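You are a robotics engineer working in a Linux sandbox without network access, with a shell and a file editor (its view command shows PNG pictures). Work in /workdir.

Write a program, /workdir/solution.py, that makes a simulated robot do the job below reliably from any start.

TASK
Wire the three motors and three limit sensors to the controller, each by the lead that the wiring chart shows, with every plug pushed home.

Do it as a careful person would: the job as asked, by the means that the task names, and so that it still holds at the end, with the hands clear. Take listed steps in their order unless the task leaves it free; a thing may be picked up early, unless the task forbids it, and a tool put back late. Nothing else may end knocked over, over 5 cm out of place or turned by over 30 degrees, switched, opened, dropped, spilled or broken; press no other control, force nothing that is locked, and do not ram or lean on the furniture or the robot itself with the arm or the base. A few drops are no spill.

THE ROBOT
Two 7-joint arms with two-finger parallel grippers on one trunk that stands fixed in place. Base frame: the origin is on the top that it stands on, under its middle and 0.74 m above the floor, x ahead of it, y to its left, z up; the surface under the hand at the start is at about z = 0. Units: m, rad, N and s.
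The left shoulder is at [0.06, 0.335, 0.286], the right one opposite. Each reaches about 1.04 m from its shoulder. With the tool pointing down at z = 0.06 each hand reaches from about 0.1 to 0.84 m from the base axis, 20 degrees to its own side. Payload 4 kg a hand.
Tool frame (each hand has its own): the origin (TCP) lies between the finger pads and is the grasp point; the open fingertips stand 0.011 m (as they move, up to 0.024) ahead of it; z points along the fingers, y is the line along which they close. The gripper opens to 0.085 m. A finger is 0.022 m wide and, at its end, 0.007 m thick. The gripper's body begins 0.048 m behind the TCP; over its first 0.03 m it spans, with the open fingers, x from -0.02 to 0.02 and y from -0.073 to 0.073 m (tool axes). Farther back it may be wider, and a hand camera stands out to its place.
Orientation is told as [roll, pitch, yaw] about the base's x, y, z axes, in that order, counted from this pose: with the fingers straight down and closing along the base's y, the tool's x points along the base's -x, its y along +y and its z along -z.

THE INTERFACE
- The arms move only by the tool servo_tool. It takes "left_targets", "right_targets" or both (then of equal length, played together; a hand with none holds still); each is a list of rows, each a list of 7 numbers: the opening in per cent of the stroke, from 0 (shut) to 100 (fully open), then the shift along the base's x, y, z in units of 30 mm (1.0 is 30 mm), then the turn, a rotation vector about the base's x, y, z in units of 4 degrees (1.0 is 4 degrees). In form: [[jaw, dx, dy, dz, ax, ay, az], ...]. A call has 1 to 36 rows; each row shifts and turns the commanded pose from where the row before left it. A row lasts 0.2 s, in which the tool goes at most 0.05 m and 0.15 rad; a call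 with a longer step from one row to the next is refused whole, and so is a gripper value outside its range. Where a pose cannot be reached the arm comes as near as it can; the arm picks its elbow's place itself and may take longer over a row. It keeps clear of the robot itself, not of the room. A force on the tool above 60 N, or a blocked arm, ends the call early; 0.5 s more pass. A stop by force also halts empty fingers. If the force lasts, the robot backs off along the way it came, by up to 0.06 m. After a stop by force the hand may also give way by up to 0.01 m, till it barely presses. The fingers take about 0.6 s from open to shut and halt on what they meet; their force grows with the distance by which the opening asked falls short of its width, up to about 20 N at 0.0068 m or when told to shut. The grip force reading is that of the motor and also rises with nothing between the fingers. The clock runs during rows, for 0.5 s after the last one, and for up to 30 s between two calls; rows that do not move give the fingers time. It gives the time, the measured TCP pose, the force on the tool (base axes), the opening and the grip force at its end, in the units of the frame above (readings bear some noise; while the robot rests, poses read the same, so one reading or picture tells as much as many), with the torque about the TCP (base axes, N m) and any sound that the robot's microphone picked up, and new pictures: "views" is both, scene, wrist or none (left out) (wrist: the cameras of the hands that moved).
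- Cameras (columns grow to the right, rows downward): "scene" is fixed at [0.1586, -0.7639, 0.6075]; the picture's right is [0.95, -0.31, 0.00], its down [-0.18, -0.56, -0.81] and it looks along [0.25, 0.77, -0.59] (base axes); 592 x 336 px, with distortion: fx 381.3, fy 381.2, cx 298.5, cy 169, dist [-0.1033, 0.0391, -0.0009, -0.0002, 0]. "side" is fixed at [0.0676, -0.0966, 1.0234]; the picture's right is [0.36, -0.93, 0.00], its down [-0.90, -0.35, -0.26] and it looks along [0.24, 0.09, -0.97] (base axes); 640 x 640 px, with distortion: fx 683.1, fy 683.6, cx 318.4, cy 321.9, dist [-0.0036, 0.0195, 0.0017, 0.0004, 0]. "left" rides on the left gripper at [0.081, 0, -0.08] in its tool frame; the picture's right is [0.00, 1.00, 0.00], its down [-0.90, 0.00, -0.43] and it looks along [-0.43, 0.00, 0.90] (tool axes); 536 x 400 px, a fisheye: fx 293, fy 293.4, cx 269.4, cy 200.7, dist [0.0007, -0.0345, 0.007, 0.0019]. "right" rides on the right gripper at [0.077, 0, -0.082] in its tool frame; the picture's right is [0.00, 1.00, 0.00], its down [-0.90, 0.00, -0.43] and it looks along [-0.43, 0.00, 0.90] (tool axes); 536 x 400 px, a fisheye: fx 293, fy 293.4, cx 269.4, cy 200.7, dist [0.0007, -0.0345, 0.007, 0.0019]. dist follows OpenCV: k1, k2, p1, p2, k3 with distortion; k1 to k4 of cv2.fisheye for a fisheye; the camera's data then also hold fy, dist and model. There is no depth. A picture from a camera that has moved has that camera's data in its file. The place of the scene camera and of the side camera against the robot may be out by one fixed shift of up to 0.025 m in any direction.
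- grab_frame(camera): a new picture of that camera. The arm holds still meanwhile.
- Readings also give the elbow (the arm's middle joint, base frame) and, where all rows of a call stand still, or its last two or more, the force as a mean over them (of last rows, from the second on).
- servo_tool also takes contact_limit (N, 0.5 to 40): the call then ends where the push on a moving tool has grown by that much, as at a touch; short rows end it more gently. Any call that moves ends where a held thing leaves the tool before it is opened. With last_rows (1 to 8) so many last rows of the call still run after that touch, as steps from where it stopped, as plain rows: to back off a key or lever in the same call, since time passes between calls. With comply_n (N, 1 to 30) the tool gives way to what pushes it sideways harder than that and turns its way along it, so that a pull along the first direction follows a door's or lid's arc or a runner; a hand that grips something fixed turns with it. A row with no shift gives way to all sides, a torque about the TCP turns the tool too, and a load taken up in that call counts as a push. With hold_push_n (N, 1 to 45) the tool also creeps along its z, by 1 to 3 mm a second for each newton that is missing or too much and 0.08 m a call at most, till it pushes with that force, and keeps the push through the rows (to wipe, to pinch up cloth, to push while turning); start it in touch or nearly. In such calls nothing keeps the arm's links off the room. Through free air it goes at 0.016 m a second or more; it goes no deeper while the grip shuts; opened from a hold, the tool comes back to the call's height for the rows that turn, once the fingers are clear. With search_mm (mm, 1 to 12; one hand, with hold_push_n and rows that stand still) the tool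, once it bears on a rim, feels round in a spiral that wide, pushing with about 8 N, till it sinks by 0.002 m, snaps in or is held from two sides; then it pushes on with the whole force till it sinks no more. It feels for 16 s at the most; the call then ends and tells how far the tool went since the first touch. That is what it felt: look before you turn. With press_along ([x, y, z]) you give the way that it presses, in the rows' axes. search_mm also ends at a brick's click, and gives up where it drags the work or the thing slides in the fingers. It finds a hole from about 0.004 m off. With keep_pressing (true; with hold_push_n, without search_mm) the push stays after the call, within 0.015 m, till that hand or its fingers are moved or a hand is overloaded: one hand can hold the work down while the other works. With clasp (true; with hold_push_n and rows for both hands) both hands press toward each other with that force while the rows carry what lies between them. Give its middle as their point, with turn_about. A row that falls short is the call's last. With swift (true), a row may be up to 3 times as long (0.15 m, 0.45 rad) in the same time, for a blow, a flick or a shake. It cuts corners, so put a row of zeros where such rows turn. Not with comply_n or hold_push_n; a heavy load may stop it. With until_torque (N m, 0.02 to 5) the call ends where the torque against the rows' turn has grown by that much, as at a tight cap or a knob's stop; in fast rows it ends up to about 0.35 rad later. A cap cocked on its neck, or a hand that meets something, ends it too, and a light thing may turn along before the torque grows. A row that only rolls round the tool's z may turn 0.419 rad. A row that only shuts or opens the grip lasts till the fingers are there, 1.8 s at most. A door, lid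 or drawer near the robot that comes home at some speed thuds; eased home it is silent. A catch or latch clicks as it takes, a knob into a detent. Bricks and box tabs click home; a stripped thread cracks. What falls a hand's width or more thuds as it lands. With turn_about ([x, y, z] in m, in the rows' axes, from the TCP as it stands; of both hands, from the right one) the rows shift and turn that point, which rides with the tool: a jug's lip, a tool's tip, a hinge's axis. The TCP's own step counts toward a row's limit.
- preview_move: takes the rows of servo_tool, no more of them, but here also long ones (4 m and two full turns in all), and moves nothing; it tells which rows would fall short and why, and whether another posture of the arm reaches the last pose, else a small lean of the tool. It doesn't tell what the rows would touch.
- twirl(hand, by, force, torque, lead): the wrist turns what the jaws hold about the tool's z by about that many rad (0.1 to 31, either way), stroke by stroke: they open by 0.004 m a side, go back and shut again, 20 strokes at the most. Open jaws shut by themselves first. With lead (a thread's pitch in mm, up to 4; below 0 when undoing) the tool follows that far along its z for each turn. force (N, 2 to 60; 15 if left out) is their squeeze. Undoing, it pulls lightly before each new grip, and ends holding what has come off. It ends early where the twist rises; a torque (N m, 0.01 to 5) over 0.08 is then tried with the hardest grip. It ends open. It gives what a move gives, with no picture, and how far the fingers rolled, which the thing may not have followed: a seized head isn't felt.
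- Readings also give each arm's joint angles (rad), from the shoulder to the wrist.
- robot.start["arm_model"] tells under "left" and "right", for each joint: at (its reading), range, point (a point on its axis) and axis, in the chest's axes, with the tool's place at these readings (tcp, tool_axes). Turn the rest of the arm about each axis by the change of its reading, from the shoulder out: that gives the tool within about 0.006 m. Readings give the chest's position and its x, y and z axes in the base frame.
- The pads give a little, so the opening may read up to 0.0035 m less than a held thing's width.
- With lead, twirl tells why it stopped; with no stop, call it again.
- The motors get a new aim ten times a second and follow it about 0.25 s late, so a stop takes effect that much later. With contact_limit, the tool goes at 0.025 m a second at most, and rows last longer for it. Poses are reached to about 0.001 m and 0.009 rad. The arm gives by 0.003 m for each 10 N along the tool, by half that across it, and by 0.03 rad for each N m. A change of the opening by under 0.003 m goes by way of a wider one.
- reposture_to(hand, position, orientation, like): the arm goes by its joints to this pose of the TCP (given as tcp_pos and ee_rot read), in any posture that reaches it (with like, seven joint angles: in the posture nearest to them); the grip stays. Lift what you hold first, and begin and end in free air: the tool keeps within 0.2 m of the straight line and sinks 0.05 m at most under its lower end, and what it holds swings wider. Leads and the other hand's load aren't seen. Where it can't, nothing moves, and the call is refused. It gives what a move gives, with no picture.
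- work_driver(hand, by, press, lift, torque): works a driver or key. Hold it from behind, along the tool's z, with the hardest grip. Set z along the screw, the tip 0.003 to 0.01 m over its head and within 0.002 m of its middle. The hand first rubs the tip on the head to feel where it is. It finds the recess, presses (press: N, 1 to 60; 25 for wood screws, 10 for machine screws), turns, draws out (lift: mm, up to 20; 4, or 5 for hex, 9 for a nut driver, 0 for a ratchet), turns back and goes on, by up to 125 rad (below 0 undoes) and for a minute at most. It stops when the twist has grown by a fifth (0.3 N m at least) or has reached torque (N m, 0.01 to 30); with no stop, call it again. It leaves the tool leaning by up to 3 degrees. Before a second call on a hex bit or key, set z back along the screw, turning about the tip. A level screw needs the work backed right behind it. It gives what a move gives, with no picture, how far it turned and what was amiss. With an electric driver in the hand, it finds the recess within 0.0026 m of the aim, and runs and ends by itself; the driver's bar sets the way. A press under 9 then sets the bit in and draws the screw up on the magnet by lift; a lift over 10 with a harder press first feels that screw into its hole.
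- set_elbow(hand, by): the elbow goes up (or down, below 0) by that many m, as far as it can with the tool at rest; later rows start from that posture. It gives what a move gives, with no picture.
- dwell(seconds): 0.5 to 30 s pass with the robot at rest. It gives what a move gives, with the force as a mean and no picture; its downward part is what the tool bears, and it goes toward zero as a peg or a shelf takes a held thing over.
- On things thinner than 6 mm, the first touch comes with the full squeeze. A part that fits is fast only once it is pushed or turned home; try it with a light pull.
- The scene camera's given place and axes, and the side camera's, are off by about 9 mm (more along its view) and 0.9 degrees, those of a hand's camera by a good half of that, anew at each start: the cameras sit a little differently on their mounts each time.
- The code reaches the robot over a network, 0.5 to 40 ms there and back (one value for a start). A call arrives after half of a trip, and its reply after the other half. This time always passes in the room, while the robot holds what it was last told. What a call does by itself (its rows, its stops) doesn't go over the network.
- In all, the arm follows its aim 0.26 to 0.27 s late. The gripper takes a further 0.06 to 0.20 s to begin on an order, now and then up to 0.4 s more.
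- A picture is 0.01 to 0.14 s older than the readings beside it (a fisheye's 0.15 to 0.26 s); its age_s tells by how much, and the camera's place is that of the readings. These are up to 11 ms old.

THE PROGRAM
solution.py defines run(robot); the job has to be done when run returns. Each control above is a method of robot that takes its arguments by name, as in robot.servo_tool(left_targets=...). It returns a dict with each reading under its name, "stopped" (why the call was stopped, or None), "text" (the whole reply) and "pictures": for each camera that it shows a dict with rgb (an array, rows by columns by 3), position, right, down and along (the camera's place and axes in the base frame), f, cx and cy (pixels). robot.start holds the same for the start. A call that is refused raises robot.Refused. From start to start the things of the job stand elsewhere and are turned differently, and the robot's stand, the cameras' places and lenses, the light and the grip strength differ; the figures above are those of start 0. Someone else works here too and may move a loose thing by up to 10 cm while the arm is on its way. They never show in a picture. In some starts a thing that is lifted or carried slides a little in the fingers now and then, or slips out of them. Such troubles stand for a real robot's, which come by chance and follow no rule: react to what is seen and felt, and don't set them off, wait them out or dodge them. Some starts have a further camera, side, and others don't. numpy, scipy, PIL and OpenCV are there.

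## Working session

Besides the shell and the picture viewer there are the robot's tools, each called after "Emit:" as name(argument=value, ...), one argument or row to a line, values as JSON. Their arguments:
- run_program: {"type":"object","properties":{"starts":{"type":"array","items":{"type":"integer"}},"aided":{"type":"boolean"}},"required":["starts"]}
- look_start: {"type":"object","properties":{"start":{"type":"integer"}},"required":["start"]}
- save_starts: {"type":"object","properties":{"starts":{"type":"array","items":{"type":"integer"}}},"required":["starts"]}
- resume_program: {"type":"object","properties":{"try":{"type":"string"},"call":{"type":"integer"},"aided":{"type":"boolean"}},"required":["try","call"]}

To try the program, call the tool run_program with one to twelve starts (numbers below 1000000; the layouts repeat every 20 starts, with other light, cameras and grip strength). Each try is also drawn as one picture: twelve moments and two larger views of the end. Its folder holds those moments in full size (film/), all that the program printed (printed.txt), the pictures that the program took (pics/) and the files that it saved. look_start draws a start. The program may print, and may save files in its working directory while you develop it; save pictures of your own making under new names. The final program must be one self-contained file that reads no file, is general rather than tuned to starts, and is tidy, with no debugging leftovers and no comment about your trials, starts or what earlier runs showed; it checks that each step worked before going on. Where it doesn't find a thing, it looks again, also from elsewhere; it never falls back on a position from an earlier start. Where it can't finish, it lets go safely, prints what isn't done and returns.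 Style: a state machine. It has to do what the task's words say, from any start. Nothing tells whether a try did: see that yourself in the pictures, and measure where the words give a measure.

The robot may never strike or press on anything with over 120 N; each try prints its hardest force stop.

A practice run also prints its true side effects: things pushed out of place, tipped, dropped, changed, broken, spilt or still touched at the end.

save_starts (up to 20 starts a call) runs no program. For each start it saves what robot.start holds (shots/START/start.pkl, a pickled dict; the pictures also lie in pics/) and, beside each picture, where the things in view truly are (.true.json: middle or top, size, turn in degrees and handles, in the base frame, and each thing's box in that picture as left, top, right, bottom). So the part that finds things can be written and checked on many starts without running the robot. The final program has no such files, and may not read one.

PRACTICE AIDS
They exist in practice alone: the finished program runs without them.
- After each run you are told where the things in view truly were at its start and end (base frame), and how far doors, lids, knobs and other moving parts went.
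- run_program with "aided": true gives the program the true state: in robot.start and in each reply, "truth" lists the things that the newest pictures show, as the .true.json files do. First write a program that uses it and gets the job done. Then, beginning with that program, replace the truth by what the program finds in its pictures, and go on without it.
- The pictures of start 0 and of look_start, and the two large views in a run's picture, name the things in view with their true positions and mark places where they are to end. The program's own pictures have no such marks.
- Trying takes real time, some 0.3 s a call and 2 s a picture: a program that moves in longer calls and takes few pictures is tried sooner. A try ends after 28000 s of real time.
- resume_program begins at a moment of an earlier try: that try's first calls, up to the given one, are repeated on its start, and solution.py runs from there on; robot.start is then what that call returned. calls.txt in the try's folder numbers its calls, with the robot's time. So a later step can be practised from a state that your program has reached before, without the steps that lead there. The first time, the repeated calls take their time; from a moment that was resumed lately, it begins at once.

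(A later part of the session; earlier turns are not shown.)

```bash
cd /workdir; wc -l src/*.py; cat src/70_plan.py src/75_bench.py
```

```text
  191 src/10_head.py
   89 src/20_row.py
  153 src/30_plugs.py
  114 src/40_leads.py
  146 src/50_arm.py
  229 src/60_hand.py
  103 src/70_plan.py
  304 src/75_bench.py
  488 src/80_job.py
 1817 total
# ---------------------------------------------------------------- grasps

Grasp = namedtuple("Grasp", "cost pose opening")
FAR_HOVER, NEAR_HOVER = 0.075, 0.025     # back along the tool from a grasp
CARRY_HEIGHT, HOIST_HEIGHT = 0.06, 0.43  # from the second, a lead hangs clear of the table


def backed(pose, distance):
    return pose.shifted(-distance * pose.R[:, 2])


def lowest_point(pose, opening):
    return pose.apply(hand_outline(opening))[:, 2].min()


def laid(plug):
    """The plug's pose with its sides upright, and flat on the table unless it is clearly propped up."""
    p, pitch = plug.pose.p, -np.arcsin(plug.pose.R[2, 0])
    if p[2] < plug.kind.height / 2 + 0.003 and abs(pitch) < 4 * DEG:
        p, pitch = [p[0], p[1], plug.kind.height / 2], 0.0
    return Pose(p, attitude(plug.pose.yaw, pitch))


class Surroundings:
    """What lies on and beside a plug, on a level grid in the plug's own axes."""

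    def __init__(self, sight, plug):
        self.kind, pose = plug.kind, laid(plug)
        local = grid([-0.05, -0.05, 0], 0.002 * EX, 0.002 * EY, 51, 51)
        self.x, self.y, self.side = local[..., 0], abs(local[..., 1]), np.sign(local[..., 1])
        ground = Pose([*pose.p[:2], 0.004], turn(2, pose.yaw)).apply(local)
        foreign = sight.clutter(ground, [colour for colour in COLOURS if colour != plug.colour])
        foreign = cv2.morphologyEx(foreign, cv2.MORPH_OPEN, np.ones((2, 1)))
        self.cables = np.where(self.y > plug.kind.width / 2 + 0.008, sight.clutter(ground), foreign)
        loose = pose.p[2] < SOCKET_HEIGHT - 0.006       # a plug in a socket is above all cables
        self.cables *= loose
        self.plugs = cv2.morphologyEx(self.cables, cv2.MORPH_OPEN, cv2.getStructuringElement(cv2.MORPH_ELLIPSE, (7, 7)))
        on_top = (abs(self.x) < BODY_LENGTH / 2 - 0.002) & (self.y < plug.kind.width / 2 - 0.002)
        top = pose.apply(local + plug.kind.height / 2 * EZ)
        tinted = np.max([sight.level(colour, top) for colour in TINTS if colour != plug.colour], axis=0) > 0.3
        self.cover = loose & on_top & (sight.level(plug.colour, top) < 0.3) & (tinted | (sight.level("white", top) > 0.9))

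    def under_fingers(self, along, opening):
        """The shares of the fingers' way that are taken by cables (right, left), by other plugs, and by things on the plug."""
        band = abs(self.x - along) < FINGER_WIDTH / 2 + 0.002
        beside = band & (self.y > self.kind.width / 2) & (self.y < opening / 2 + FINGER_THICKNESS + 0.002)
        cables = np.array([self.cables[beside & (self.side == side)].mean() for side in (-1, 1)])
        return cables, self.plugs[beside].mean(), self.cover[band & (self.y < 0.005)].mean()


def grasps(plug, sight, room):
    """Ways to set the fingers round a plug, best first. Near the devices the hand has to lean away."""
    pose, kind, surroundings, found = laid(plug), plug.kind, Surroundings(sight, plug), []
    for along, spare in product((-0.002, -0.008, 0.003), (0.012, 0.007)):
        opening = kind.width + spare
        cables, plugs, cover = surroundings.under_fingers(along, opening)
        hindrance = 2 * cables.sum() + 40 * plugs + 60 * cover + 150 * abs(along + 0.002) + (spare < 0.01)
        corners = hand_outline(opening)
        floor = np.where(np.where(corners[:, 1] < 0, *cables) > 0.04, 0.0065, 0.0015).clip(pose.p[2] - kind.height / 2)
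        for tilt, roll in product((5, 11, 22, 32, -15, -28), (0, -8, 8, -15, 15)):
            hand = pose @ Pose(along * EX, turn(0, roll * DEG) @ turn(1, -tilt * DEG) @ TOOL_DOWN)
            hand = backed(hand, np.max(floor - hand.apply(corners)[:, 2]) / -hand.R[2, 2])
            bite = kind.height / 2 - pose.inverse().apply(hand.apply(FINGERTIP * EZ))[2]
            gap = room.hand_gap(hand.p, hand.R, opening)
            cost = (hindrance + 0.12 * abs(roll) + 0.04 * abs(tilt - 11) + 500 * max(0.009 - bite, 0)
                    + 500 * max(0.004 - gap, 0))
            if gap > 0.0015 and bite > 0.0035 and cost < 10:
                found.append(Grasp(cost, hand, opening))
    return sorted(found, key=lambda grasp: grasp.cost)


# ---------------------------------------------------------------- the ways of a held plug

def swing(start, goal, pivot):
    """The turn that takes a plug from one pose to another without curling its cable, which comes from a pivot."""
    before, after = heading(start.p[:2] - pivot), heading(goal.p[:2] - pivot)
    return wrap(goal.yaw - after) + wrap(after - before) - wrap(start.yaw - before)


def carry_path(start, goal, pivot, face):
    """Low over the table to above a goal: up, slackening the cable, and clear of the devices."""
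    clear = np.array([face - 0.075, np.inf, np.inf])
    lifted = np.minimum(np.r_[start.p[:2] + 0.02 * unit(pivot - start.p[:2]), CARRY_HEIGHT], clear)
    above = np.r_[goal.p[:2], CARRY_HEIGHT]
    arrival = np.minimum(above, clear)
    halfway = Pose((lifted + arrival) / 2, turn(2, swing(start, goal, pivot) / 2) @ start.R)
    return [start.shifted(np.clip(CARRY_HEIGHT - start.p[2], 0, 0.025) * EZ), Pose(lifted, start.R), halfway,
            Pose(arrival, goal.R), Pose(above, goal.R)]


def hoist_path(start, summit):
    """Up till the lead hangs free."""
    return [start.shifted(0.05 * EZ), Pose([*summit, HOIST_HEIGHT], start.R)]


def lay_path(tail, goal):
    """Down to above a goal, so that the hanging lead comes to lie straight from the place for its tail on."""
    foot = goal.p[:2] - 0.05 * goal.R[:2, 0]
    way = unit(foot - tail)
    bend = wrap(heading(way) - goal.yaw)
    along = turn(2, bend) @ goal.R
    return [Pose([*tail + 0.015 * way, HOIST_HEIGHT], along), Pose([*tail + 0.135 * way, 0.29], along),
            Pose([*foot, 0.1], turn(2, bend / 2) @ goal.R), Pose([*goal.p[:2], CARRY_HEIGHT], goal.R)]
# ---------------------------------------------------------------- choosing the next move

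# A goal is a socket's seat or a pose on the table. The plug's cable then comes from the pivot.
Goal = namedtuple("Goal", "cost pose socket pivot")
# A move takes a plug from the table, or from its source socket, to the first of the goals that the hand can
# serve. With summits, the lead is hoisted above the first of them that the hand can serve; else it stays low.
Move = namedtuple("Move", "cost plug source goals summits")
# A stroke rakes a cable aside with the shut fingers, from behind a spot on it along that pose's y.
Stroke = namedtuple("Stroke", "cost colour spot length")
Plan = namedtuple("Plan", "cost hand move grasp poses")


def cheapest(items):
    return sorted(filter(None, items), key=lambda item: item.cost)


def first(items):
    return next(filter(None, items), None)


class Bench:
    """What is known of the leads, and which move comes next.

    A lead is hoisted by its first plug and laid down on top of the others, so that leads never get
    threaded through each other. Its tail is laid where the second plug can be taken and swung round
    to its socket. The wired lead then hangs in a loop, which must not bury both plugs of another.
    """
    MOST_SHIFTS, MOST_FAILURES = 4, 14          # for one lead
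    LAY_ANGLES = range(44, 92, 7)               # degrees, between a socket's axis and a tail

    def __init__(self, room, chart):
        self.room, self.chart = room, chart
        self.kinds = {colour: self.sockets(colour)[0].kind for colour in chart}
        self.leads, self.sight, self.grasps = {}, None, {}      # from the last survey
        self.shifts, self.failures = Counter(), Counter()
        self.troubles, self.tails = [], []      # (colour, place) where plugs gave trouble, and where tails were aimed
        self.closable = {}                      # by socket and angle: whether a tail laid so can be wired
        self.places = grid([room.face - 0.33, room.middle - 0.34], 0.015 * EX[:2], 0.02 * EY[:2], 17, 38).reshape(-1, 2)

    def sockets(self, colour):
        return [socket for socket in SOCKETS if self.chart[socket.line] == colour]

    def filled(self, colour):
        return [socket for socket in self.sockets(colour) if socket in self.room.filled]

    def wired(self):
        return [colour for colour in self.chart if len(self.filled(colour)) == 2]

    def wanted(self):
        return [colour for colour in self.chart if colour not in self.wired() and self.failures[colour] < self.MOST_FAILURES]

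    def update(self, table):
        self.leads = table.leads(self.kinds, {colour: [seat(self.room.row, socket) for socket in self.filled(colour)]
                                              for colour in self.chart})
        self.sight = table.overview
        self.grasps = {plug: grasps(plug, self.sight, self.room) for lead in self.leads.values() for plug in lead.plugs
                       if plug and self.count_at(self.troubles, plug.colour, plug.pose.p[:2]) < 1.5}

    def missing(self):
        """The leads to be wired of which no loose plug is seen."""
        return [colour for colour in self.wanted() if colour not in self.leads or not any(self.leads[colour].plugs)]

    def may_snag(self, colour):
        return colour in self.leads and any(self.filled(other) for other in self.leads[colour].covers)

    def note_trouble(self, plug):
        self.failures[plug.colour] += 1
        self.troubles.append((plug.colour, plug.pose.p[:2]))

    def note_impasse(self):
        """Gives all plugs a new chance, which counts against their leads."""
        self.failures.update(3 * self.wanted())
        self.shifts, self.troubles = Counter(), []

    @staticmethod
    def count_at(notes, colour, places):
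        return sum(ramp(norm(places - place), 0.04, 0.015) for noted, place in notes if noted == colour)

    # ---- costs, for many places at once

    def intrusion(self, colours, points):
        """How far points lie within the ground that these leads cover once they are wired."""
        depths = [np.full(points.shape[:-1], -np.inf)]
        for colour in colours:
            ys = [self.room.middle + socket.offset for socket in self.sockets(colour)]
            radius = np.ptp(ys) / 2
            centre = self.room.face - BODY_LENGTH - BOOT_LENGTH - (CABLE_LENGTH - np.pi * radius) / 2
            depths.append(radius + 0.008 - np.hypot((centre - points[..., 0]).clip(0), points[..., 1] - np.mean(ys)))
        return np.max(depths, axis=0)

    def to_cables(self, colours, points):
        return nearest(points, [point for colour in colours for point in self.leads[colour].line])

    def awkwardness(self, colour, places):
        """The cost of a plug lying at each of the places, to be taken later."""
        room, (x, y), others = self.room, places.T, set(self.leads) - {colour}
        plugs = [plug.pose.p[:2] for other in others for plug in self.leads[other].plugs if plug]
        beyond = np.max([room.middle - 0.34 - y, y - room.edge + 0.08, max(room.face - 0.32, 0.14) - x], axis=0)
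        return (300 * beyond.clip(0) + 10 * ramp(room.face - x, 0.06, 0.02) + 2 * ramp(nearest(places, room.columns), 0.22, 0.12)
                + 1.5 * ramp(self.to_cables(others, places), 0.03, 0.012) + 7 * ramp(nearest(places, plugs), 0.07, 0.03)
                + 2 * ramp(self.intrusion(self.wired(), places), -0.02, 0.01) + 4 * self.count_at(self.troubles, colour, places))

    def best_places(self, costs, count):
        """The cheapest places that are not next to each other, with their costs."""
        for _ in range(count):
            best = costs.argmin()
            yield costs[best], self.places[best]
            costs = np.where(norm(self.places - self.places[best]) < 0.03, np.inf, costs)

    # ---- where a plug can go

    def closing(self, socket, start):
        """The goal for a lead's second plug, which lies in a pose, when its first one is in a socket."""
        second = next(other for other in SOCKETS if other.line == socket.line and other is not socket)
        goal, pivot = seat(self.room.row, second), np.array([self.room.face, self.room.middle + socket.offset])
        return Goal(6 * max(abs(swing(start, goal, pivot)) - 140 * DEG, 0), goal, second, pivot)

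    def tail(self, socket, angle):
        """Where a lead's far plug comes to lie when it is laid at an angle, toward its other socket and beyond."""
        side = np.sign(socket.offset) * (1 if socket.on_controller else -1)
        place = seat(self.room.row, socket).p - 0.1 * EX + turn(2, -side * angle * DEG) @ (-0.31 * EX)
        return Pose([*place[:2], socket.kind.height / 2], turn(2, np.pi - side * (angle + 10) * DEG))

    def can_close(self, socket, angle, hands):
        if (socket, angle) not in self.closable:
            pose = self.tail(socket, angle)
            move = Move(0, Plug(self.chart[socket.line], socket.kind, pose), None, [self.closing(socket, pose)], [])
            options = [Grasp(0, hand_pose([*pose.p[:2], 0.027], pose.yaw, tilt * DEG), 0.028) for tilt in (11, 22, 32, -15)]
            self.closable[socket, angle] = self.plan_move(move, options, hands) is not None
        return self.closable[socket, angle]

    def openings(self, colour, hands):
        """The goals for a lead's first plug. Its tail is aimed a little ahead, as the stiff cable springs back."""
        goals, step = [], self.LAY_ANGLES.step
        for socket, angle in product(self.sockets(colour), self.LAY_ANGLES):
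            tail = self.tail(socket, angle).p[:2]
            aim = tail + [0.03, 0]
            cost = self.awkwardness(colour, tail[None])[0] + 3 * self.count_at(self.tails, colour, aim) + 0.02 * abs(angle - 65)
            if cost < 20:
                cost += sum(toll for change, toll in ((0, 8), (-step, 3), (step, 2)) if not self.can_close(socket, angle + change, hands))
                goals.append(Goal(cost, seat(self.room.row, socket), socket, aim))
        return cheapest(goals)

    def parkings(self, colour, rolls=(0,)):
        """The goals that lay a hoisted lead where no loop will lie."""
        goals = []
        for yaw in np.array([-105, -90, -75, 75, 90, 105]) * DEG:
            tails = self.places - 0.365 * turn(2, yaw)[:2, 0]
            depths = self.intrusion(self.chart, np.linspace(tails, self.places, 12)) + 0.04
            costs = (self.awkwardness(colour, self.places) + self.awkwardness(colour, tails)
                     + 3 * self.count_at(self.tails, colour, tails) + 60 * depths[[0, -1]].clip(0).sum(0) + 40 * depths.clip(0).max(0))
            for (cost, place), roll in product(self.best_places(costs, 4), rolls):
                pose = Pose([*place, self.kinds[colour].height / 2], attitude(yaw, 0, roll))
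                goals.append(Goal(cost, pose, None, place - 0.365 * pose.R[:2, 0]))
        return cheapest(goals)

    def refuges(self, colour, held, pivot, rolls=(0,)):
        """The goals near by where a held plug can be laid down without pulling at its cable."""
        costs = (self.awkwardness(colour, self.places) + 20 * norm(self.places - held.p[:2])
                 + 40 * (norm(self.places - pivot) - norm(held.p[:2] - pivot)).clip(0))
        return cheapest(Goal(cost + 1.5 * abs(yaw), Pose([*place, self.kinds[colour].height / 2], attitude(held.yaw + yaw, 0, roll)), None, pivot)
                        for (cost, place), yaw, roll in product(self.best_places(costs, 16), np.array([0, 35, -35, 70, -70]) * DEG, rolls))

    def hoisting(self, lead, plug, goals, source=None):
        """The move that hoists a lead by a plug. It is peeled off the table, but drawn out from under other leads."""
        room, line = self.room, lead.line[::-1] if plug is lead.plugs[1] else lead.line
        arcs = arc_lengths(line)
        free = min([0.39, *arcs[self.to_cables(lead.covers, line) < 0.008]])
        points = [line[np.searchsorted(arcs[:-1], arc)] - min(arc, 0) * plug.pose.R[:2, 0] for arc in (free - 0.09) * np.array([1, 0.5, 0])]
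        summits = [point.clip([nearmost, room.middle - 0.3], [room.face - 0.1, room.edge - 0.15])
                   for point, nearmost in product(points, (0.24, 0.32))]
        cost = (4 * self.count_at(self.troubles, lead.colour, plug.pose.p[:2])
                + 3 * ramp(self.intrusion(self.wired(), plug.pose.p[:2]), -0.01, 0.01) + 4 * ramp(free, 0.07, 0.04))
        return Move(cost, plug, source, goals, summits)

    def strokes(self, lead):
        """Strokes across a lead, judged by where they draw its nearer end."""
        arcs, others = arc_lengths(lead.line), set(self.leads) - {lead.colour}
        for arc, side, length in product(np.arange(0.05, arcs[-1] - 0.045, 0.03), (-1, 1), (0.06, 0.1)):
            behind, index, ahead = np.searchsorted(arcs, arc + np.array([-0.02, 0, 0.02]))
            spot = Pose([*lead.line[index], 0], turn(2, heading(side * (lead.line[ahead] - lead.line[behind]))))
            way = spot.apply(np.linspace(-0.012, length, 16)[:, None] * EY)[:, :2]
            end, rest = (lead.line[0], arc) if arc < arcs[-1] / 2 else (lead.line[-1], arcs[-1] - arc)
            drawn = way[-1] + unit(end - way[-1]) * min(norm(end - way[-1]), rest)
            before, after = self.awkwardness(lead.colour, np.array([end, drawn]))
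            met = sum((12 if self.filled(other) else 2) * ramp(self.to_cables([other], way).min(), 0.03, 0.012) for other in others)
            if way[-1, 0] < self.room.face - 0.04:
                yield Stroke(after - before + met + 6 * ramp(norm(drawn - end), 0.05, 0.01)
                             + 6 * self.count_at(self.troubles, lead.colour, spot.p[:2]), lead.colour, spot, length)

    # ---- what the hands can do of that

    def delivery(self, move, goal, start, hold, opening):
        """The hand's poses that take a plug from a start to a goal and leave it there; None where the hand would not fit in."""
        last, above = goal.pose @ hold, goal.pose.shifted(-0.02 * EX * bool(goal.socket))
        if self.room.hand_gap(last.p, last.R, opening) < 0.003:
            return None
        path = lay_path(goal.pivot, above) if move.summits else [] if move.source else carry_path(start, above, goal.pivot, self.room.face)
        return [*(pose @ hold for pose in path), last, backed(last, 0.04)]

    def plan_grasp(self, move, grasp, hand):
        """A plan to make a move with one grasp, or None. At a summit the arm is free to change its posture."""
        def served(poses):
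            return poses if poses and hand.ways(poses, grasp.opening) else None
        hold = laid(move.plug).inverse() @ grasp.pose
        hold = Pose(np.zeros(3), turn(0, -np.arctan2(hold.R[2, 1], hold.R[1, 1]))) @ hold
        start, poses = grasp.pose @ hold.inverse(), [backed(grasp.pose, FAR_HOVER), grasp.pose]
        if move.summits:
            start = start.shifted(-0.025 * EX * bool(move.source))
            poses = served(poses) and first(served(poses + [pose @ hold for pose in hoist_path(start, summit)]) for summit in move.summits)
        for index, goal in enumerate(move.goals[:16] if poses else ()):
            delivery = self.delivery(move, goal, start, hold, grasp.opening)
            if delivery and served(delivery if move.summits else poses + delivery):
                return Plan(move.cost + goal.cost + 0.5 * grasp.cost, hand, move._replace(goals=move.goals[index:]), grasp,
                            poses if move.summits else poses + delivery)
        return None

    def plan_move(self, move, options, hands):
        """The best plan to make a move with one of these grasps, or None. The first of the hands is preferred."""
        best = None
        for extra, hand in zip((0.0, 0.75), hands):
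            leans = set()
            for grasp in [grasp for grasp in options if move.goals and hand.arm.reaches(grasp.pose)]:
                lean = tuple(grasp.pose.R[:, 2].round(1))
                if len(leans) == 12 or (best and move.cost + move.goals[0].cost + 0.5 * grasp.cost + extra > best.cost - 0.2):
                    break
                plan = lean not in leans and self.plan_grasp(move, grasp, hand)
                leans.add(lean)
                if plan and (best is None or plan.cost + extra < best.cost):
                    best = plan._replace(cost=plan.cost + extra)
        return best

    def plan_seated(self, socket, gap, hands, unplug=False):
        """Takes hold of a plug that stands out from its socket by a gap: to push it, or to lay its lead anew."""
        colour, home = self.chart[socket.line], seat(self.room.row, socket)
        plug = Plug(colour, socket.kind, home.shifted(-gap * EX))
        move = (self.hoisting(self.leads[colour], plug, self.openings(colour, hands), socket) if unplug
                else Move(0, plug, socket, [Goal(0, home, socket, home.p[:2] - [0.3, 0])], []))
        self.room.filled.remove(socket)
        plan = self.plan_move(move, grasps(plug, self.sight, self.room), hands)
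        if plan is None:
            self.room.filled.add(socket)
        return plan

    def plan_hoists(self, lead, goals, hands):
        """The plans for those plugs of a loose lead that can be taken, best first."""
        return cheapest(self.plan_move(self.hoisting(lead, plug, goals), self.grasps[plug], hands)
                        for plug in lead.plugs if self.grasps.get(plug))

    def plan_stroke(self, stroke, hands):
        """Sets the fingers down behind the cable as far as the devices allow, leaning no more than they call for."""
        for reach, lean, yaw in product((0.012, 0.008, 0.004, 0.0), (0, 15, 30, 38), (0, 180)):
            down = Pose(np.zeros(3), turn(0, -lean * DEG) @ turn(2, yaw * DEG) @ TOOL_DOWN)
            edge = down.apply(FINGERTIP * EZ) + FINGER_THICKNESS * turn(0, -lean * DEG) @ EY
            down = stroke.spot @ down.shifted(-edge - reach * EY)
            if self.room.hand_gap(down.p, down.R, 0) > 0.002:
                end = down.shifted((stroke.length + reach) * stroke.spot.R[:, 1])
                poses = [backed(down, 0.05), down, end, end.shifted(0.05 * EZ)]
                for hand in hands:
                    if self.room.hand_gap(end.p, end.R, 0) > 0.005 and hand.ways(poses, 0):
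                        return Plan(stroke.cost + 200 * (0.012 - reach), hand, stroke, None, poses)
        return None

    # ---- which lead comes next

    def finishing(self, lead, hands):
        """Wires a lead's second plug. Where that cannot be done as it lies, the lead is unplugged and laid anew."""
        socket, plug = self.filled(lead.colour)[0], lead.plugs[1]
        plan = plug and self.plan_move(Move(0, plug, None, [self.closing(socket, plug.pose)], []), self.grasps.get(plug, []), hands)
        return plan if plan and plan.cost < 10 else self.plan_seated(socket, 0, hands, unplug=True) or plan

    def clearing(self, lead, hands):
        """Parks a loose lead; or rakes it, if neither plug can be taken."""
        if self.shifts[lead.colour] >= self.MOST_SHIFTS:
            return None
        return (first(self.plan_hoists(lead, self.parkings(lead.colour), hands))
                or first(cheapest(self.plan_stroke(stroke, hands) for stroke in cheapest(self.strokes(lead))[:16])))

    def beginning(self, loose, hands):
        """Wires the first plug of the lead whose loop will be least in the others' way, or first clears one that it would bury."""
        plans = {lead.colour: self.plan_hoists(lead, self.openings(lead.colour, hands), hands) for lead in loose}

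        def crossed(target):
            return [lead for lead in loose if lead is not target and self.intrusion([target.colour], lead.line).max() > -0.02]

        def buried(target):
            def handles(lead):
                return np.array([plan.move.plug.pose.p[:2] for plan in plans[lead.colour]] or lead.line[[0, -1]])
            return [lead for lead in crossed(target) if self.intrusion([target.colour, *self.wired()], handles(lead)).min() > -0.02]

        def harm(target):
            return (8 * len(buried(target)) + 1.5 * len(crossed(target)) + sum(-1 if self.filled(cover) else 1 for cover in target.covers)
                    + 0.4 * plans[target.colour][0].cost + self.failures[target.colour])
        ready = [lead for lead in loose if plans[lead.colour]]
        dbg("harm", [(lead.colour[0], round(harm(lead), 1), [round(plan.cost, 1) for plan in plans[lead.colour]], "".join(other.colour[0] for other in buried(lead))) for lead in ready])  #DEV
        if not ready:
            return first(self.clearing(lead, hands) for lead in loose)
        target = min(ready, key=harm)
        return first(self.clearing(lead, hands) for lead in buried(target)) or plans[target.colour][0]

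    def next_plan(self, hands):
        leads = [self.leads[colour] for colour in self.wanted() if colour in self.leads]
        return (first(self.finishing(lead, hands) for lead in leads if self.filled(lead.colour))
                or self.beginning([lead for lead in leads if not self.filled(lead.colour)], hands))
```

```bash
cd /workdir; cat src/80_job.py
```

```text
# ---------------------------------------------------------------- the state machine

class State(Enum):
    (FIND_DEVICES, CALIBRATE, READ_CHART, SURVEY, CHOOSE, RAKE, APPROACH, GRASP, UNPLUG, HOIST, PUT_DOWN, CARRY,
     INSERT, PUSH_HOME, RELEASE, PRESS_AGAIN, VERIFY, RECOVER, PARK, DONE) = range(20)


class Wiring:
    """Each state is a method of the same name, which returns the next state or raises a Hitch."""
    WITH_PLUG = (State.APPROACH, State.GRASP, State.UNPLUG, State.HOIST, State.PUT_DOWN, State.CARRY, State.INSERT,
                 State.PUSH_HOME, State.RELEASE)
    MOST_HITCHES, MOST_PUSHES = 60, 2
    LEEWAY = 0.011          # the fingers open by so much to let go
    PULL = 4                # N; half of what draws a plug out of its socket
    SHORT = 0.0009          # a plug that is seen to stand out farther is pushed again

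    def __init__(self, robot):
        self.readings = dict(robot.start)
        self.left, self.right = (Hand(robot, name, self.readings) for name in HANDS)
        self.left.other, self.right.other = self.right, self.left
        self.hand = self.right                  # the one at work; the other one is parked
        self.first_views = [self.left.view(), self.right.view()]
        between = (self.left.pose.p + self.right.pose.p) / 2
        self.set_room(0.45, between[1], max(self.left.pose.p[1], self.left.arm.shoulder[1]) + 0.08)      # till more is seen
        self.bench = self.plan = None
        self.grip = None                        # the held plug's pose in the tool frame
        self.gaps, self.doubts = {}, []         # by socket, as seen since something was last moved; sockets to look at
        self.unpressed = list(SOCKETS)          # their plugs still get a last push
        self.hitches, self.pushes = Counter(), Counter()

    def run(self, state):
        while state is not State.DONE:
            try:
                dbg("STATE", state.name)  #DEV
                state = getattr(self, state.name.lower())()
            except Exception as hitch:      # whatever the fault, the hands have to end safe
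                if not isinstance(hitch, Hitch): print(_tb.format_exc())  #DEV
                print(f"{state.name}: {hitch}")
                state = self.after_hitch(state)
        undone = [f"{socket.name} ({'not seen to be home' if socket in self.room.filled else 'no plug'})"
                  for socket in SOCKETS if not self.is_home(socket)]
        print(f"Not done: {', '.join(undone)}." if undone else "All twelve plugs are home.")

    def after_hitch(self, state):
        self.hitches[state] += 1
        if state is State.PARK:
            return State.DONE
        if self.bench is None:
            return state if self.hitches[state] < 3 else State.PARK
        if sum(self.hitches.values()) > self.MOST_HITCHES:
            return State.PARK
        if state in self.WITH_PLUG:
            self.bench.note_trouble(self.plug)
        if state is State.PUT_DOWN and not self.plan.move.summits:
            self.grip = None
        return State.SURVEY if state is State.RECOVER else State.RECOVER

    # ---- what the states share

    @property
    def plug(self):
        return self.plan.move.plug

    @property
    def goal(self):
        return self.plan.move.goals[0]

    def redirect(self, **changes):
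        self.plan = self.plan._replace(move=self.plan.move._replace(**changes))

    def is_home(self, socket):
        gap = self.gaps.get(socket)
        return gap is not None and gap < (self.SHORT if self.pushes[socket] < self.MOST_PUSHES else 2 * self.SHORT)

    def set_room(self, face, middle, edge):
        columns = [hand.arm.shoulder[:2] for hand in (self.left, self.right)]
        self.room = self.left.room = self.right.room = Room(face, middle, edge, columns)

    def use(self, hand):
        if hand is not self.hand:
            self.hand.park()
            self.hand = hand
        return hand

    def look_from(self, *poses, opening=STROKE / 3):
        """A view from the first of these poses that a hand can reach, or None."""
        for hand, pose in product((self.hand, self.hand.other), poses):
            if hand.ways([pose], opening) and self.use(hand).go_to([pose], opening):
                return hand.look()
        return None

    def hitch(self, what):
        return Hitch(f"the {self.plug.colour} plug {what}")

    def hover(self, distance, or_other_hand=False):
        """Brings the hand above the plug in work."""
        grasp = self.plan.grasp
        if not self.use(self.plan.hand).go_to([backed(grasp.pose, distance)] + self.plan.poses[1:], grasp.opening):
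            plan = or_other_hand and self.bench.plan_move(self.plan.move, self.bench.grasps.get(self.plug, []), [self.hand.other])
            if not plan:
                raise self.hitch("is out of reach")
            self.plan = plan
            self.hover(distance)

    def measure_grip(self, spread, doubt):
        """Finds the plug between the fingers. Tells whether it is still there."""
        sight, kind = Sight(self.hand.look(), self.room), self.plug.kind
        if not self.hand.holds:
            return False
        pose, score = fit_plug([sight], self.plug.colour, kind, self.hand.pose @ self.grip,
                               [spread, 0.0006, spread, 0, 30 * spread, 0.01], [doubt, 0.001, doubt, 1, 50 * doubt, 0.02])
        grip = self.hand.pose.inverse() @ pose
        dbg("grip", round(score, 2), self.hand.width, "change", six(self.grip.inverse() @ grip), "is", six(Pose(-FINGERTIP * EZ, TOOL_DOWN).inverse() @ grip), sights=[sight], plug=self.plug._replace(pose=pose))  #DEV
        if score > 0.35:
            self.grip = grip
        return score > 0.35

    def path_to(self, pose):
        """The hand's poses that take the held plug to above a pose."""
        path = (lay_path(self.goal.pivot, pose) if self.plan.move.summits
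                else carry_path(self.hand.pose @ self.grip, pose, self.goal.pivot, self.room.face))
        return [pose @ self.grip.inverse() for pose in path]

    def delivery(self):
        """The hand's poses that take the held plug to its goal."""
        if self.goal.socket:
            return [*self.path_to(self.inserted(-0.007) @ self.grip), self.inserted(self.plug.kind.tip_length)]
        down = self.goal.pose.shifted(0.002 * EZ) @ self.grip.inverse()
        down = down.shifted(max(0.003 - lowest_point(down, self.plug.kind.width + self.LEEWAY), 0) * EZ)
        return [*self.path_to(self.goal.pose), down.shifted(0.015 * EZ), down]

    def guard(self):
        """Where the lead may be caught, a move is slow and stops at a pull."""
        return {"contact_limit": self.PULL} if self.bench.may_snag(self.plug.colour) else {}

    def tip(self, share=1.0):
        """A pose on the held plug's metal tip, in the tool frame."""
        return self.grip @ Pose((BODY_LENGTH / 2 + share * self.plug.kind.tip_length) * EX, np.eye(3))

    def depth(self):
        """How far the held plug's tip is beyond the sockets' plane."""
        return (self.hand.row.inverse() @ self.hand.pose @ self.tip()).p[0]

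    def inserted(self, depth, pitch=0.0):
        """The hand's pose with the plug's tip so deep in its socket (or before it, below 0)."""
        return self.hand.row @ Pose([depth, self.goal.socket.offset, -SOCKET_PLAY], turn(1, pitch)) @ self.tip().inverse()

    def find_refuge(self, rolls=(0,)):
        """Makes a place near by the held plug's goal, at one of these rolls. Tells whether there is one."""
        hand = self.hand
        for goal in self.bench.refuges(self.plug.colour, hand.pose @ self.grip, self.goal.pivot, rolls):
            self.redirect(goals=[goal], summits=[])
            if np.isfinite(hand.strain(hand.q[None], [hand.pose, *self.delivery()], hand.width)[0]):
                return True
        return False

    def let_go(self, distance=0.035):
        """Opens the fingers a little and backs away."""
        self.hand.glide(opening=min(self.hand.width + self.LEEWAY, STROKE), rest=4)
        self.grip = None
        self.hand.move(backed(self.hand.pose, distance))

    def rise(self):
        """Lifts the empty hand. It opens wide where there is room, since a twisted plug can stay wedged in it."""
        pose, wide = self.hand.pose, 0.06
        opening = wide if self.room.hand_gap(pose.p, pose.R, wide) > 0.003 else None
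        self.hand.glide(backed(pose, max(0.11 - pose.p[2], 0)), opening=opening, step=0.015)

    def plan_push(self, socket, gap):
        """Plans to take hold of a plug in its socket. Tells whether a hand can."""
        self.plan = self.bench.plan_seated(socket, gap, (self.hand, self.hand.other))
        if self.plan:
            self.gaps = {}
        return self.plan is not None

    def seat_gap(self, sight, socket):
        """How far the socket's plug stands out from home; None where it is not seen there."""
        home, colour = seat(self.hand.row, socket), self.bench.chart[socket.line]
        pose, score = fit_plug([sight], colour, socket.kind, home, [0.003, 0.0006, 0, 0, 0, 0.01], [0.02, 0.001, 1, 1, 1, 0.02])
        dbg("seat", socket.name, round(score, 2), six(home.inverse() @ pose), sights=[sight], plug=Plug(colour, socket.kind, pose))  #DEV
        return home.p[0] - pose.p[0] if score > 0.4 else None

    # ---- the states that get ready

    def find_devices(self):
        """Looks for the row of devices from where the hands start, and if need be from places between them."""
        rows = [find_row(view) for view in self.first_views]
        for aside in (0, 0.12, -0.12, 0.25, -0.25):
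            if max(rows)[0] < 0.7:
                view = self.look_from(hand_pose([0.42, self.room.middle + aside, 0.34]), opening=STROKE)
                rows += [find_row(view)] if view else []
        score, face, middle = max(rows)
        if score < 0.62:
            raise Hitch("the controller is not to be seen")
        end = middle + ROW_SPAN[1]
        edge = min(find_table_edge(self.first_views[0], (face, middle)) or end + 0.1, end + 0.14)
        dbg("row", score, face, middle, edge)  #DEV
        self.set_room(face, middle, edge)
        if self.left.pose.p[1] > edge - 0.11:
            self.left.move(self.left.pose.shifted(-0.08 * EY))      # away from the wall
        self.left.parked, self.right.parked = self.left.q, self.right.q
        self.hand = self.left if middle > 0.1 else self.right
        return State.CALIBRATE

    def calibrate(self):
        """Each hand looks at the sockets from three sides."""
        room = self.room
        for hand in [hand for hand in (self.hand.other, self.hand) if hand.row is None]:
            y, pictures = np.clip(0.3 * hand.arm.shoulder[1], room.middle - 0.22, room.middle + 0.05), []
            for back, turned in ((0.06, 35), (0.08, 22), (0.05, 15)):
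                poses = [hand_pose([room.face - back, y - 0.04 * side, 0.08 + 0.02 * abs(side)], side * turned * DEG, 12 * DEG)
                         for side in (-1, 0, 1)]
                if hand.row is None and self.use(hand).go_to(poses, STROKE):
                    pictures += [hand.look(pose).picture for pose in poses]
                    hand.row, hand.mount = calibrate(pictures, room) or (None, hand.mount)
            if hand.row is None:
                raise Hitch(f"the {hand.name} camera does not make out the sockets")
            dbg("calibrated", hand.name, six(hand.row), six(hand.mount))  #DEV
        self.set_room(*self.hand.row.p[:2], room.edge)
        return State.READ_CHART

    def read_chart(self):
        for back, aside, height, tilt in ((0.02, 0, 0.2, 30), (0, 0.02, 0.33, 10), (0.03, 0.02, 0.25, 35)):
            pose = hand_pose([self.room.face - back, self.room.middle + aside, height], 0, tilt * DEG)
            view = self.look_from(pose, opening=STROKE)
            chart = view and read_chart(view, self.room)
            if chart:
                print("The chart shows:", ", ".join(f"{s.name} {chart[s.line]}" for s in SOCKETS if not s.on_controller))
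                self.bench = Bench(self.room, chart)
                return State.SURVEY
        raise Hitch("the chart cannot be read")

    # ---- the states that decide

    def survey(self):
        """Looks at the leads from above, and from elsewhere while some are missing."""
        room, bench, table = self.room, self.bench, None
        sought = bench.wanted()
        if not sought:
            self.doubts = [socket for socket in SOCKETS if socket not in self.gaps]
            return State.PRESS_AGAIN if self.unpressed else State.VERIFY if self.doubts else State.PARK
        for back, aside, height, tilt in ((0.17, 0, 0.35, 0), (0.12, 0.17, 0.22, 0), (0.12, -0.17, 0.22, 0),
                                          (0.19, 0.15, 0.26, -22), (0.19, -0.15, 0.26, -22)):
            place = [room.face - back, room.middle + aside, height]
            view = sought and self.look_from(*[hand_pose(place, yaw * DEG, tilt * DEG) for yaw in (0, 15, -15)])
            if view:
                sight = Sight(view, room)
                table = table or Table(sight)
                table.add(sight, {colour: bench.kinds[colour] for colour in sought})
                bench.update(table)
                dbg("survey", [(c[0], round(arc_lengths(l.line)[-1], 2), sum(p is not None for p in l.plugs), "".join(o[0] for o in l.covers)) for c, l in bench.leads.items()], survey=sight, leads=bench.leads.values())  #DEV
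                self.doubts = [socket for socket in SOCKETS if socket not in self.gaps
                               and table.shows_plug(bench.chart[socket.line], seat(room.row, socket)) != (socket in room.filled)]
                if self.doubts:
                    return State.VERIFY
                sought = bench.missing()
        if table is None:
            raise Hitch("neither hand gets a view of the table")
        return State.CHOOSE

    def choose(self):
        self.plan = self.bench.next_plan((self.hand, self.hand.other))
        if self.plan is None:
            self.bench.note_impasse()
            self.gaps, self.doubts = {}, SOCKETS
            return State.VERIFY
        self.gaps = {}
        dbg("plan", self.plan.hand.name, round(self.plan.cost, 1), plan=self.plan)  #DEV
        return State.RAKE if isinstance(self.plan.move, Stroke) else State.APPROACH

    def press_again(self):
        """Once all is wired, each plug gets a last push: the other leads may have tugged at it."""
        socket = self.unpressed.pop()
        return State.APPROACH if socket in self.room.filled and self.plan_push(socket, 0) else State.SURVEY

    def verify(self):
        """Looks at the sockets in doubt from near by, and takes up a plug that is not quite home."""
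        room = self.room
        for socket, yaw in product(self.doubts, (0, 25, -25)):
            if self.is_home(socket) or (yaw and socket not in room.filled and self.gaps.get(socket) is None):
                continue
            group = SOCKETS[SOCKETS.index(socket) // 3 * 3:][:3]
            place = seat(room.row, socket if yaw else group[1]).p + [-0.02, 0, 0.1]
            view = self.look_from(hand_pose(place, yaw * DEG, 10 * DEG), opening=STROKE)
            for other in [other for other in group if view and not self.is_home(other)]:
                gap = self.seat_gap(Sight(view, room), other)
                if gap is not None or other is socket:
                    self.gaps[other] = self.gaps.get(other) if gap is None else gap
        for socket in self.doubts:
            if self.gaps.setdefault(socket, None) is None and socket in room.filled:
                print(f"{socket.name}: its plug has come out")
                room.filled.remove(socket)
        room.filled |= {socket for socket, gap in self.gaps.items() if gap is not None}
        for socket, gap in self.gaps.items():
            if gap is not None and gap >= self.SHORT and self.pushes[socket] < self.MOST_PUSHES:
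                self.pushes[socket] += 1
                if self.plan_push(socket, gap):
                    return State.APPROACH
        return State.SURVEY

    # ---- the states that handle a lead

    def rake(self):
        """Sets the shut fingers down behind a cable and draws it aside."""
        hand, (above, down, end, _) = self.use(self.plan.hand), self.plan.poses
        self.bench.shifts[self.plan.move.colour] += 1
        self.bench.troubles.append((self.plan.move.colour, self.plan.move.spot.p[:2]))
        if not hand.go_to(self.plan.poses, 0):
            raise Hitch("the arm finds no way to the cable")
        hand.move(backed(down, 0.02), rest=2)
        hand.settle(backed(down, 0.02), 0.001)
        touched = hand.glide(down.shifted(-0.002 * EZ), step=0.0025, contact_limit=2.5)
        dbg("rake down", touched, six(down.inverse() @ hand.pose), lowest_point(hand.pose, 0), self.readings[hand.name + "_wrist_force"])  #DEV
        hand.glide(hand.pose.shifted(end.p - down.p), step=0.005, hold_push_n=2, press_along=[0, 0, -1], contact_limit=self.PULL)
        dbg("raked", six(end.inverse() @ hand.pose), self.readings[hand.name + "_wrist_force"])  #DEV
        hand.move(hand.pose.shifted(0.05 * EZ))
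        return State.SURVEY

    def approach(self):
        """Looks at the plug from two heights, and fits the grasp to what is seen. It may lie propped on a cable."""
        sights = []
        for distance, spread in ((FAR_HOVER, [0.004, 0.004, 0, 0, 0, 0.1]), (NEAR_HOVER, [0.003, 0.003, 0.002, 0.05, 0.06, 0.08])):
            self.hover(distance, or_other_hand=not sights)
            sights.append(Sight(self.hand.look(), self.room))
            pose, score = fit_plug(sights, self.plug.colour, self.plug.kind, self.plug.pose, spread)
            if score < 0.65:
                loose = fit_plug(sights, self.plug.colour, self.plug.kind, pose, [0.005, 0.005, 0.008, 0.2, 0.3, 0.15], rounds=12)
                dbg("loose", round(score, 2), round(loose[1], 2), six(loose[0]))  #DEV
                if loose[1] > score + 0.1 and loose[0].p[2] > 0.004:
                    pose, score = loose
            dbg("close", round(score, 2), six(self.plug.pose.inverse() @ pose), six(pose), sights=sights, plug=self.plug._replace(pose=pose))  #DEV
            if score < 0.42:
                raise self.hitch("is not where it was seen")
            move = self.plan.move._replace(plug=self.plug._replace(pose=pose))
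            plan = self.bench.plan_move(move, grasps(move.plug, sights[0], self.room), [self.hand])
            if plan is None:
                self.bench.note_trouble(self.plug)
                raise self.hitch("cannot be taken as it lies")
            self.plan = plan
        return State.GRASP

    def grasp(self):
        hand, grasp, kind, pose = self.hand, self.plan.grasp, self.plug.kind, laid(self.plug)
        self.hover(NEAR_HOVER)
        hand.settle(backed(grasp.pose, NEAR_HOVER), 0.0008)
        touched = hand.glide(grasp.pose, step=0.0028, rest=1, contact_limit=4)
        dbg("down", round(grasp.cost, 1), grasp.opening, six(pose.inverse() @ grasp.pose @ Pose(FINGERTIP * EZ, TOOL_DOWN)), "err", six(grasp.pose.inverse() @ hand.pose), "low", lowest_point(hand.pose, hand.width), bool(touched))  #DEV
        if touched and hand.pose.apply(FINGERTIP * EZ)[2] > pose.p[2] + kind.height / 2 - 0.002:
            raise self.hitch("has something in the fingers' way")
        hand.glide(opening=0, rest=3)
        local = hand.pose.inverse() @ pose
        self.grip = Pose(local.p * [1, 0, 1], turn(1, np.arctan2(-local.R[2, 0], local.R[0, 0])))
        dbg("shut", hand.width, self.readings[hand.name + "_wrist_force"], self.readings[hand.name + "_gripper_force"])  #DEV
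        if not kind.height - 0.002 < hand.width < kind.width + 0.0022 or not self.measure_grip(0.0015, 0.001):
            self.let_go()
            raise self.hitch("is not squarely in the fingers")
        if self.plan.move.source:
            return State.UNPLUG if self.plan.move.summits else State.PUSH_HOME
        if kind is BLADE and hand.width < (kind.width + kind.height) / 2:
            return self.tip_over()
        return State.HOIST if self.plan.move.summits else State.CARRY

    def tip_over(self):
        """A flat plug that lies on its side is laid down rolled; a loose lead as a whole, so that it is not twisted."""
        colour = self.plug.colour
        print(f"The {colour} plug lies on its side, and is tipped over.")
        self.bench.failures[colour] += 1
        rolls = np.array([60, -60, 50, -50]) * DEG * (-1) ** self.bench.failures[colour]
        if self.plan.move.summits:
            self.redirect(goals=self.bench.parkings(colour, rolls[:2]))
            return State.HOIST
        if not self.find_refuge(rolls):
            raise self.hitch("cannot be tipped over here")
        return State.PUT_DOWN

    def unplug(self):
        print(f"{self.plan.move.source.name}: the {self.plug.colour} lead is unplugged, to be laid anew")
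        self.bench.failures[self.plug.colour] += 1
        self.hand.move(self.hand.pose.shifted(-0.025 * EX), step=0.004)
        if not self.measure_grip(0.003, 0.003):
            raise self.hitch("has left the fingers")
        return State.HOIST

    def hoist(self):
        """Lifts the lead till it hangs free, and takes it to where its tail is to lie."""
        hand, goals, (low, top) = self.hand, self.plan.move.goals, self.plan.poses[-2:]
        caught = hand.glide(low, top, step=0.025, contact_limit=self.PULL)
        dbg("hoisted", bool(caught), six(hand.pose), hand.width, self.readings[hand.name + "_wrist_force"])  #DEV
        for goal in goals[:24] if not caught and hand.holds else ():
            self.redirect(goals=[goal])
            if hand.travel(self.delivery(), 0, step=0.025, **self.guard()):
                hand.move(rest=4)
                self.bench.tails.append((self.plug.colour, goal.pivot))
                dbg("aimed", self.plug.colour, goal is goals[0], goal.socket and goal.socket.name, goal.pivot, six(hand.pose))  #DEV
                return State.CARRY if goal.socket else State.PUT_DOWN
        if hand.holds and hand.can_serve([low], 0):
            hand.move(low, step=0.025)
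        raise self.hitch("cannot be lifted clear")

    def put_down(self):
        *path, down = self.delivery()
        self.bench.shifts[self.plug.colour] += bool(self.plan.move.summits)
        self.hand.move(*path, step=0.025, **self.guard())
        self.hand.glide(down, step=0.003, contact_limit=3)
        self.let_go(0.018)
        self.rise()
        return State.SURVEY

    def carry(self):
        self.hand.move(*self.delivery()[:-1], step=0.025, **self.guard())
        if not self.measure_grip(0.003, 0.002):
            raise self.hitch("has left the fingers")
        return State.INSERT

    def insert(self):
        """Presses the plug's tip into the opening, feeling for it. The push tips the hand forward a little."""
        hand, kind = self.hand, self.plug.kind
        for search in (4, 6, 8):
            home = self.inserted(kind.tip_length)
            if self.room.hand_gap(home.p, home.R, kind.width) < 0.001:
                break
            hand.move(self.inserted(-0.005, -1.5 * DEG))
            hand.settle(self.inserted(-0.004, -1.5 * DEG), 0.0007)
            aim = hand.pose  #DEV
            hand.glide(rest=5, hold_push_n=14, press_along=hand.row.R[:, 0].tolist(), search_mm=search)
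            dbg("pressed", "snap" in self.readings["text"], "depth", round(self.depth() * 1000, 1), "moved", six(Pose(hand.pose.p - aim.p, hand.pose.R @ aim.R.T)), self.readings[hand.name + "_wrist_force"])  #DEV
            if not self.measure_grip(0.003, 0.003):
                break
            if self.depth() > 0.003:
                return State.PUSH_HOME
            hand.move(hand.pose.shifted(-(self.depth() + 0.008) * EX))
        raise self.hitch("does not go in")

    def push_home(self):
        """Straightens the plug about its tip and pushes, rocking it a little so that it cannot jam, till it sinks no more."""
        hand, pivot, along = self.hand, self.tip(0.5), self.hand.row.R[:, 0].tolist()
        for _ in range(3):
            before = self.depth()
            poses = [Pose((hand.pose @ pivot).p, hand.row.R @ turn(1, pitch * DEG)) @ pivot.inverse()
                     for pitch in (0, 0, 0, 0, 1.5, 1.5, -3, -3, -3, 0)]
            dbg("straighten", round(self.depth() * 1000, 1), six(hand.pose.inverse() @ poses[0]))  #DEV
            hand.glide(poses[0], step=0.002, rest=1)
            dbg("straight", round(self.depth() * 1000, 1), self.readings[self.hand.name + "_wrist_force"])  #DEV
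            hand.glide(*poses[1:], rest=2, hold_push_n=19, press_along=along)
            dbg("pushed", round(self.depth() * 1000, 1), six(self.hand.pose), self.readings[self.hand.name + "_wrist_force"])  #DEV
            hand.glide(rest=4, hold_push_n=1, press_along=along)
            dbg("eased", round(self.depth() * 1000, 1), six(self.hand.pose), self.readings[self.hand.name + "_wrist_force"])  #DEV
            if self.depth() < before + 0.0015:
                break
        return State.RELEASE

    def release(self):
        socket = self.goal.socket
        self.let_go()
        self.room.filled.add(socket)
        gap = self.seat_gap(Sight(self.hand.look(), self.room), socket)
        if gap is None or gap >= self.SHORT:
            self.bench.failures[self.plug.colour] += 1
            self.doubts = [socket]
            return State.VERIFY
        print(f"{socket.name}: {self.plug.colour} plug in")
        return State.SURVEY

    # ---- the states that wind up

    def recover(self):
        """Gets the hand empty and up. A plug that is still held is laid down near by."""
        hand = self.hand
        if self.grip is not None and hand.holds:
            hand.glide(hand.pose.shifted(min(self.room.face - 0.035 - (hand.pose @ self.grip).p[0], 0) * EX))
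            if self.find_refuge():
                return State.PUT_DOWN
        if hand.holds:
            hand.glide(hand.pose.shifted(min(0.02 - lowest_point(hand.pose, hand.width), 0) * EZ), contact_limit=3)
        if hand.opening == 0:
            self.let_go()
        self.rise()
        return State.SURVEY

    def park(self):
        if self.hand.opening == 0:
            self.let_go()
        self.hand.park()
        return State.DONE


def run(robot):
    Wiring(robot).run(State.FIND_DEVICES)
```

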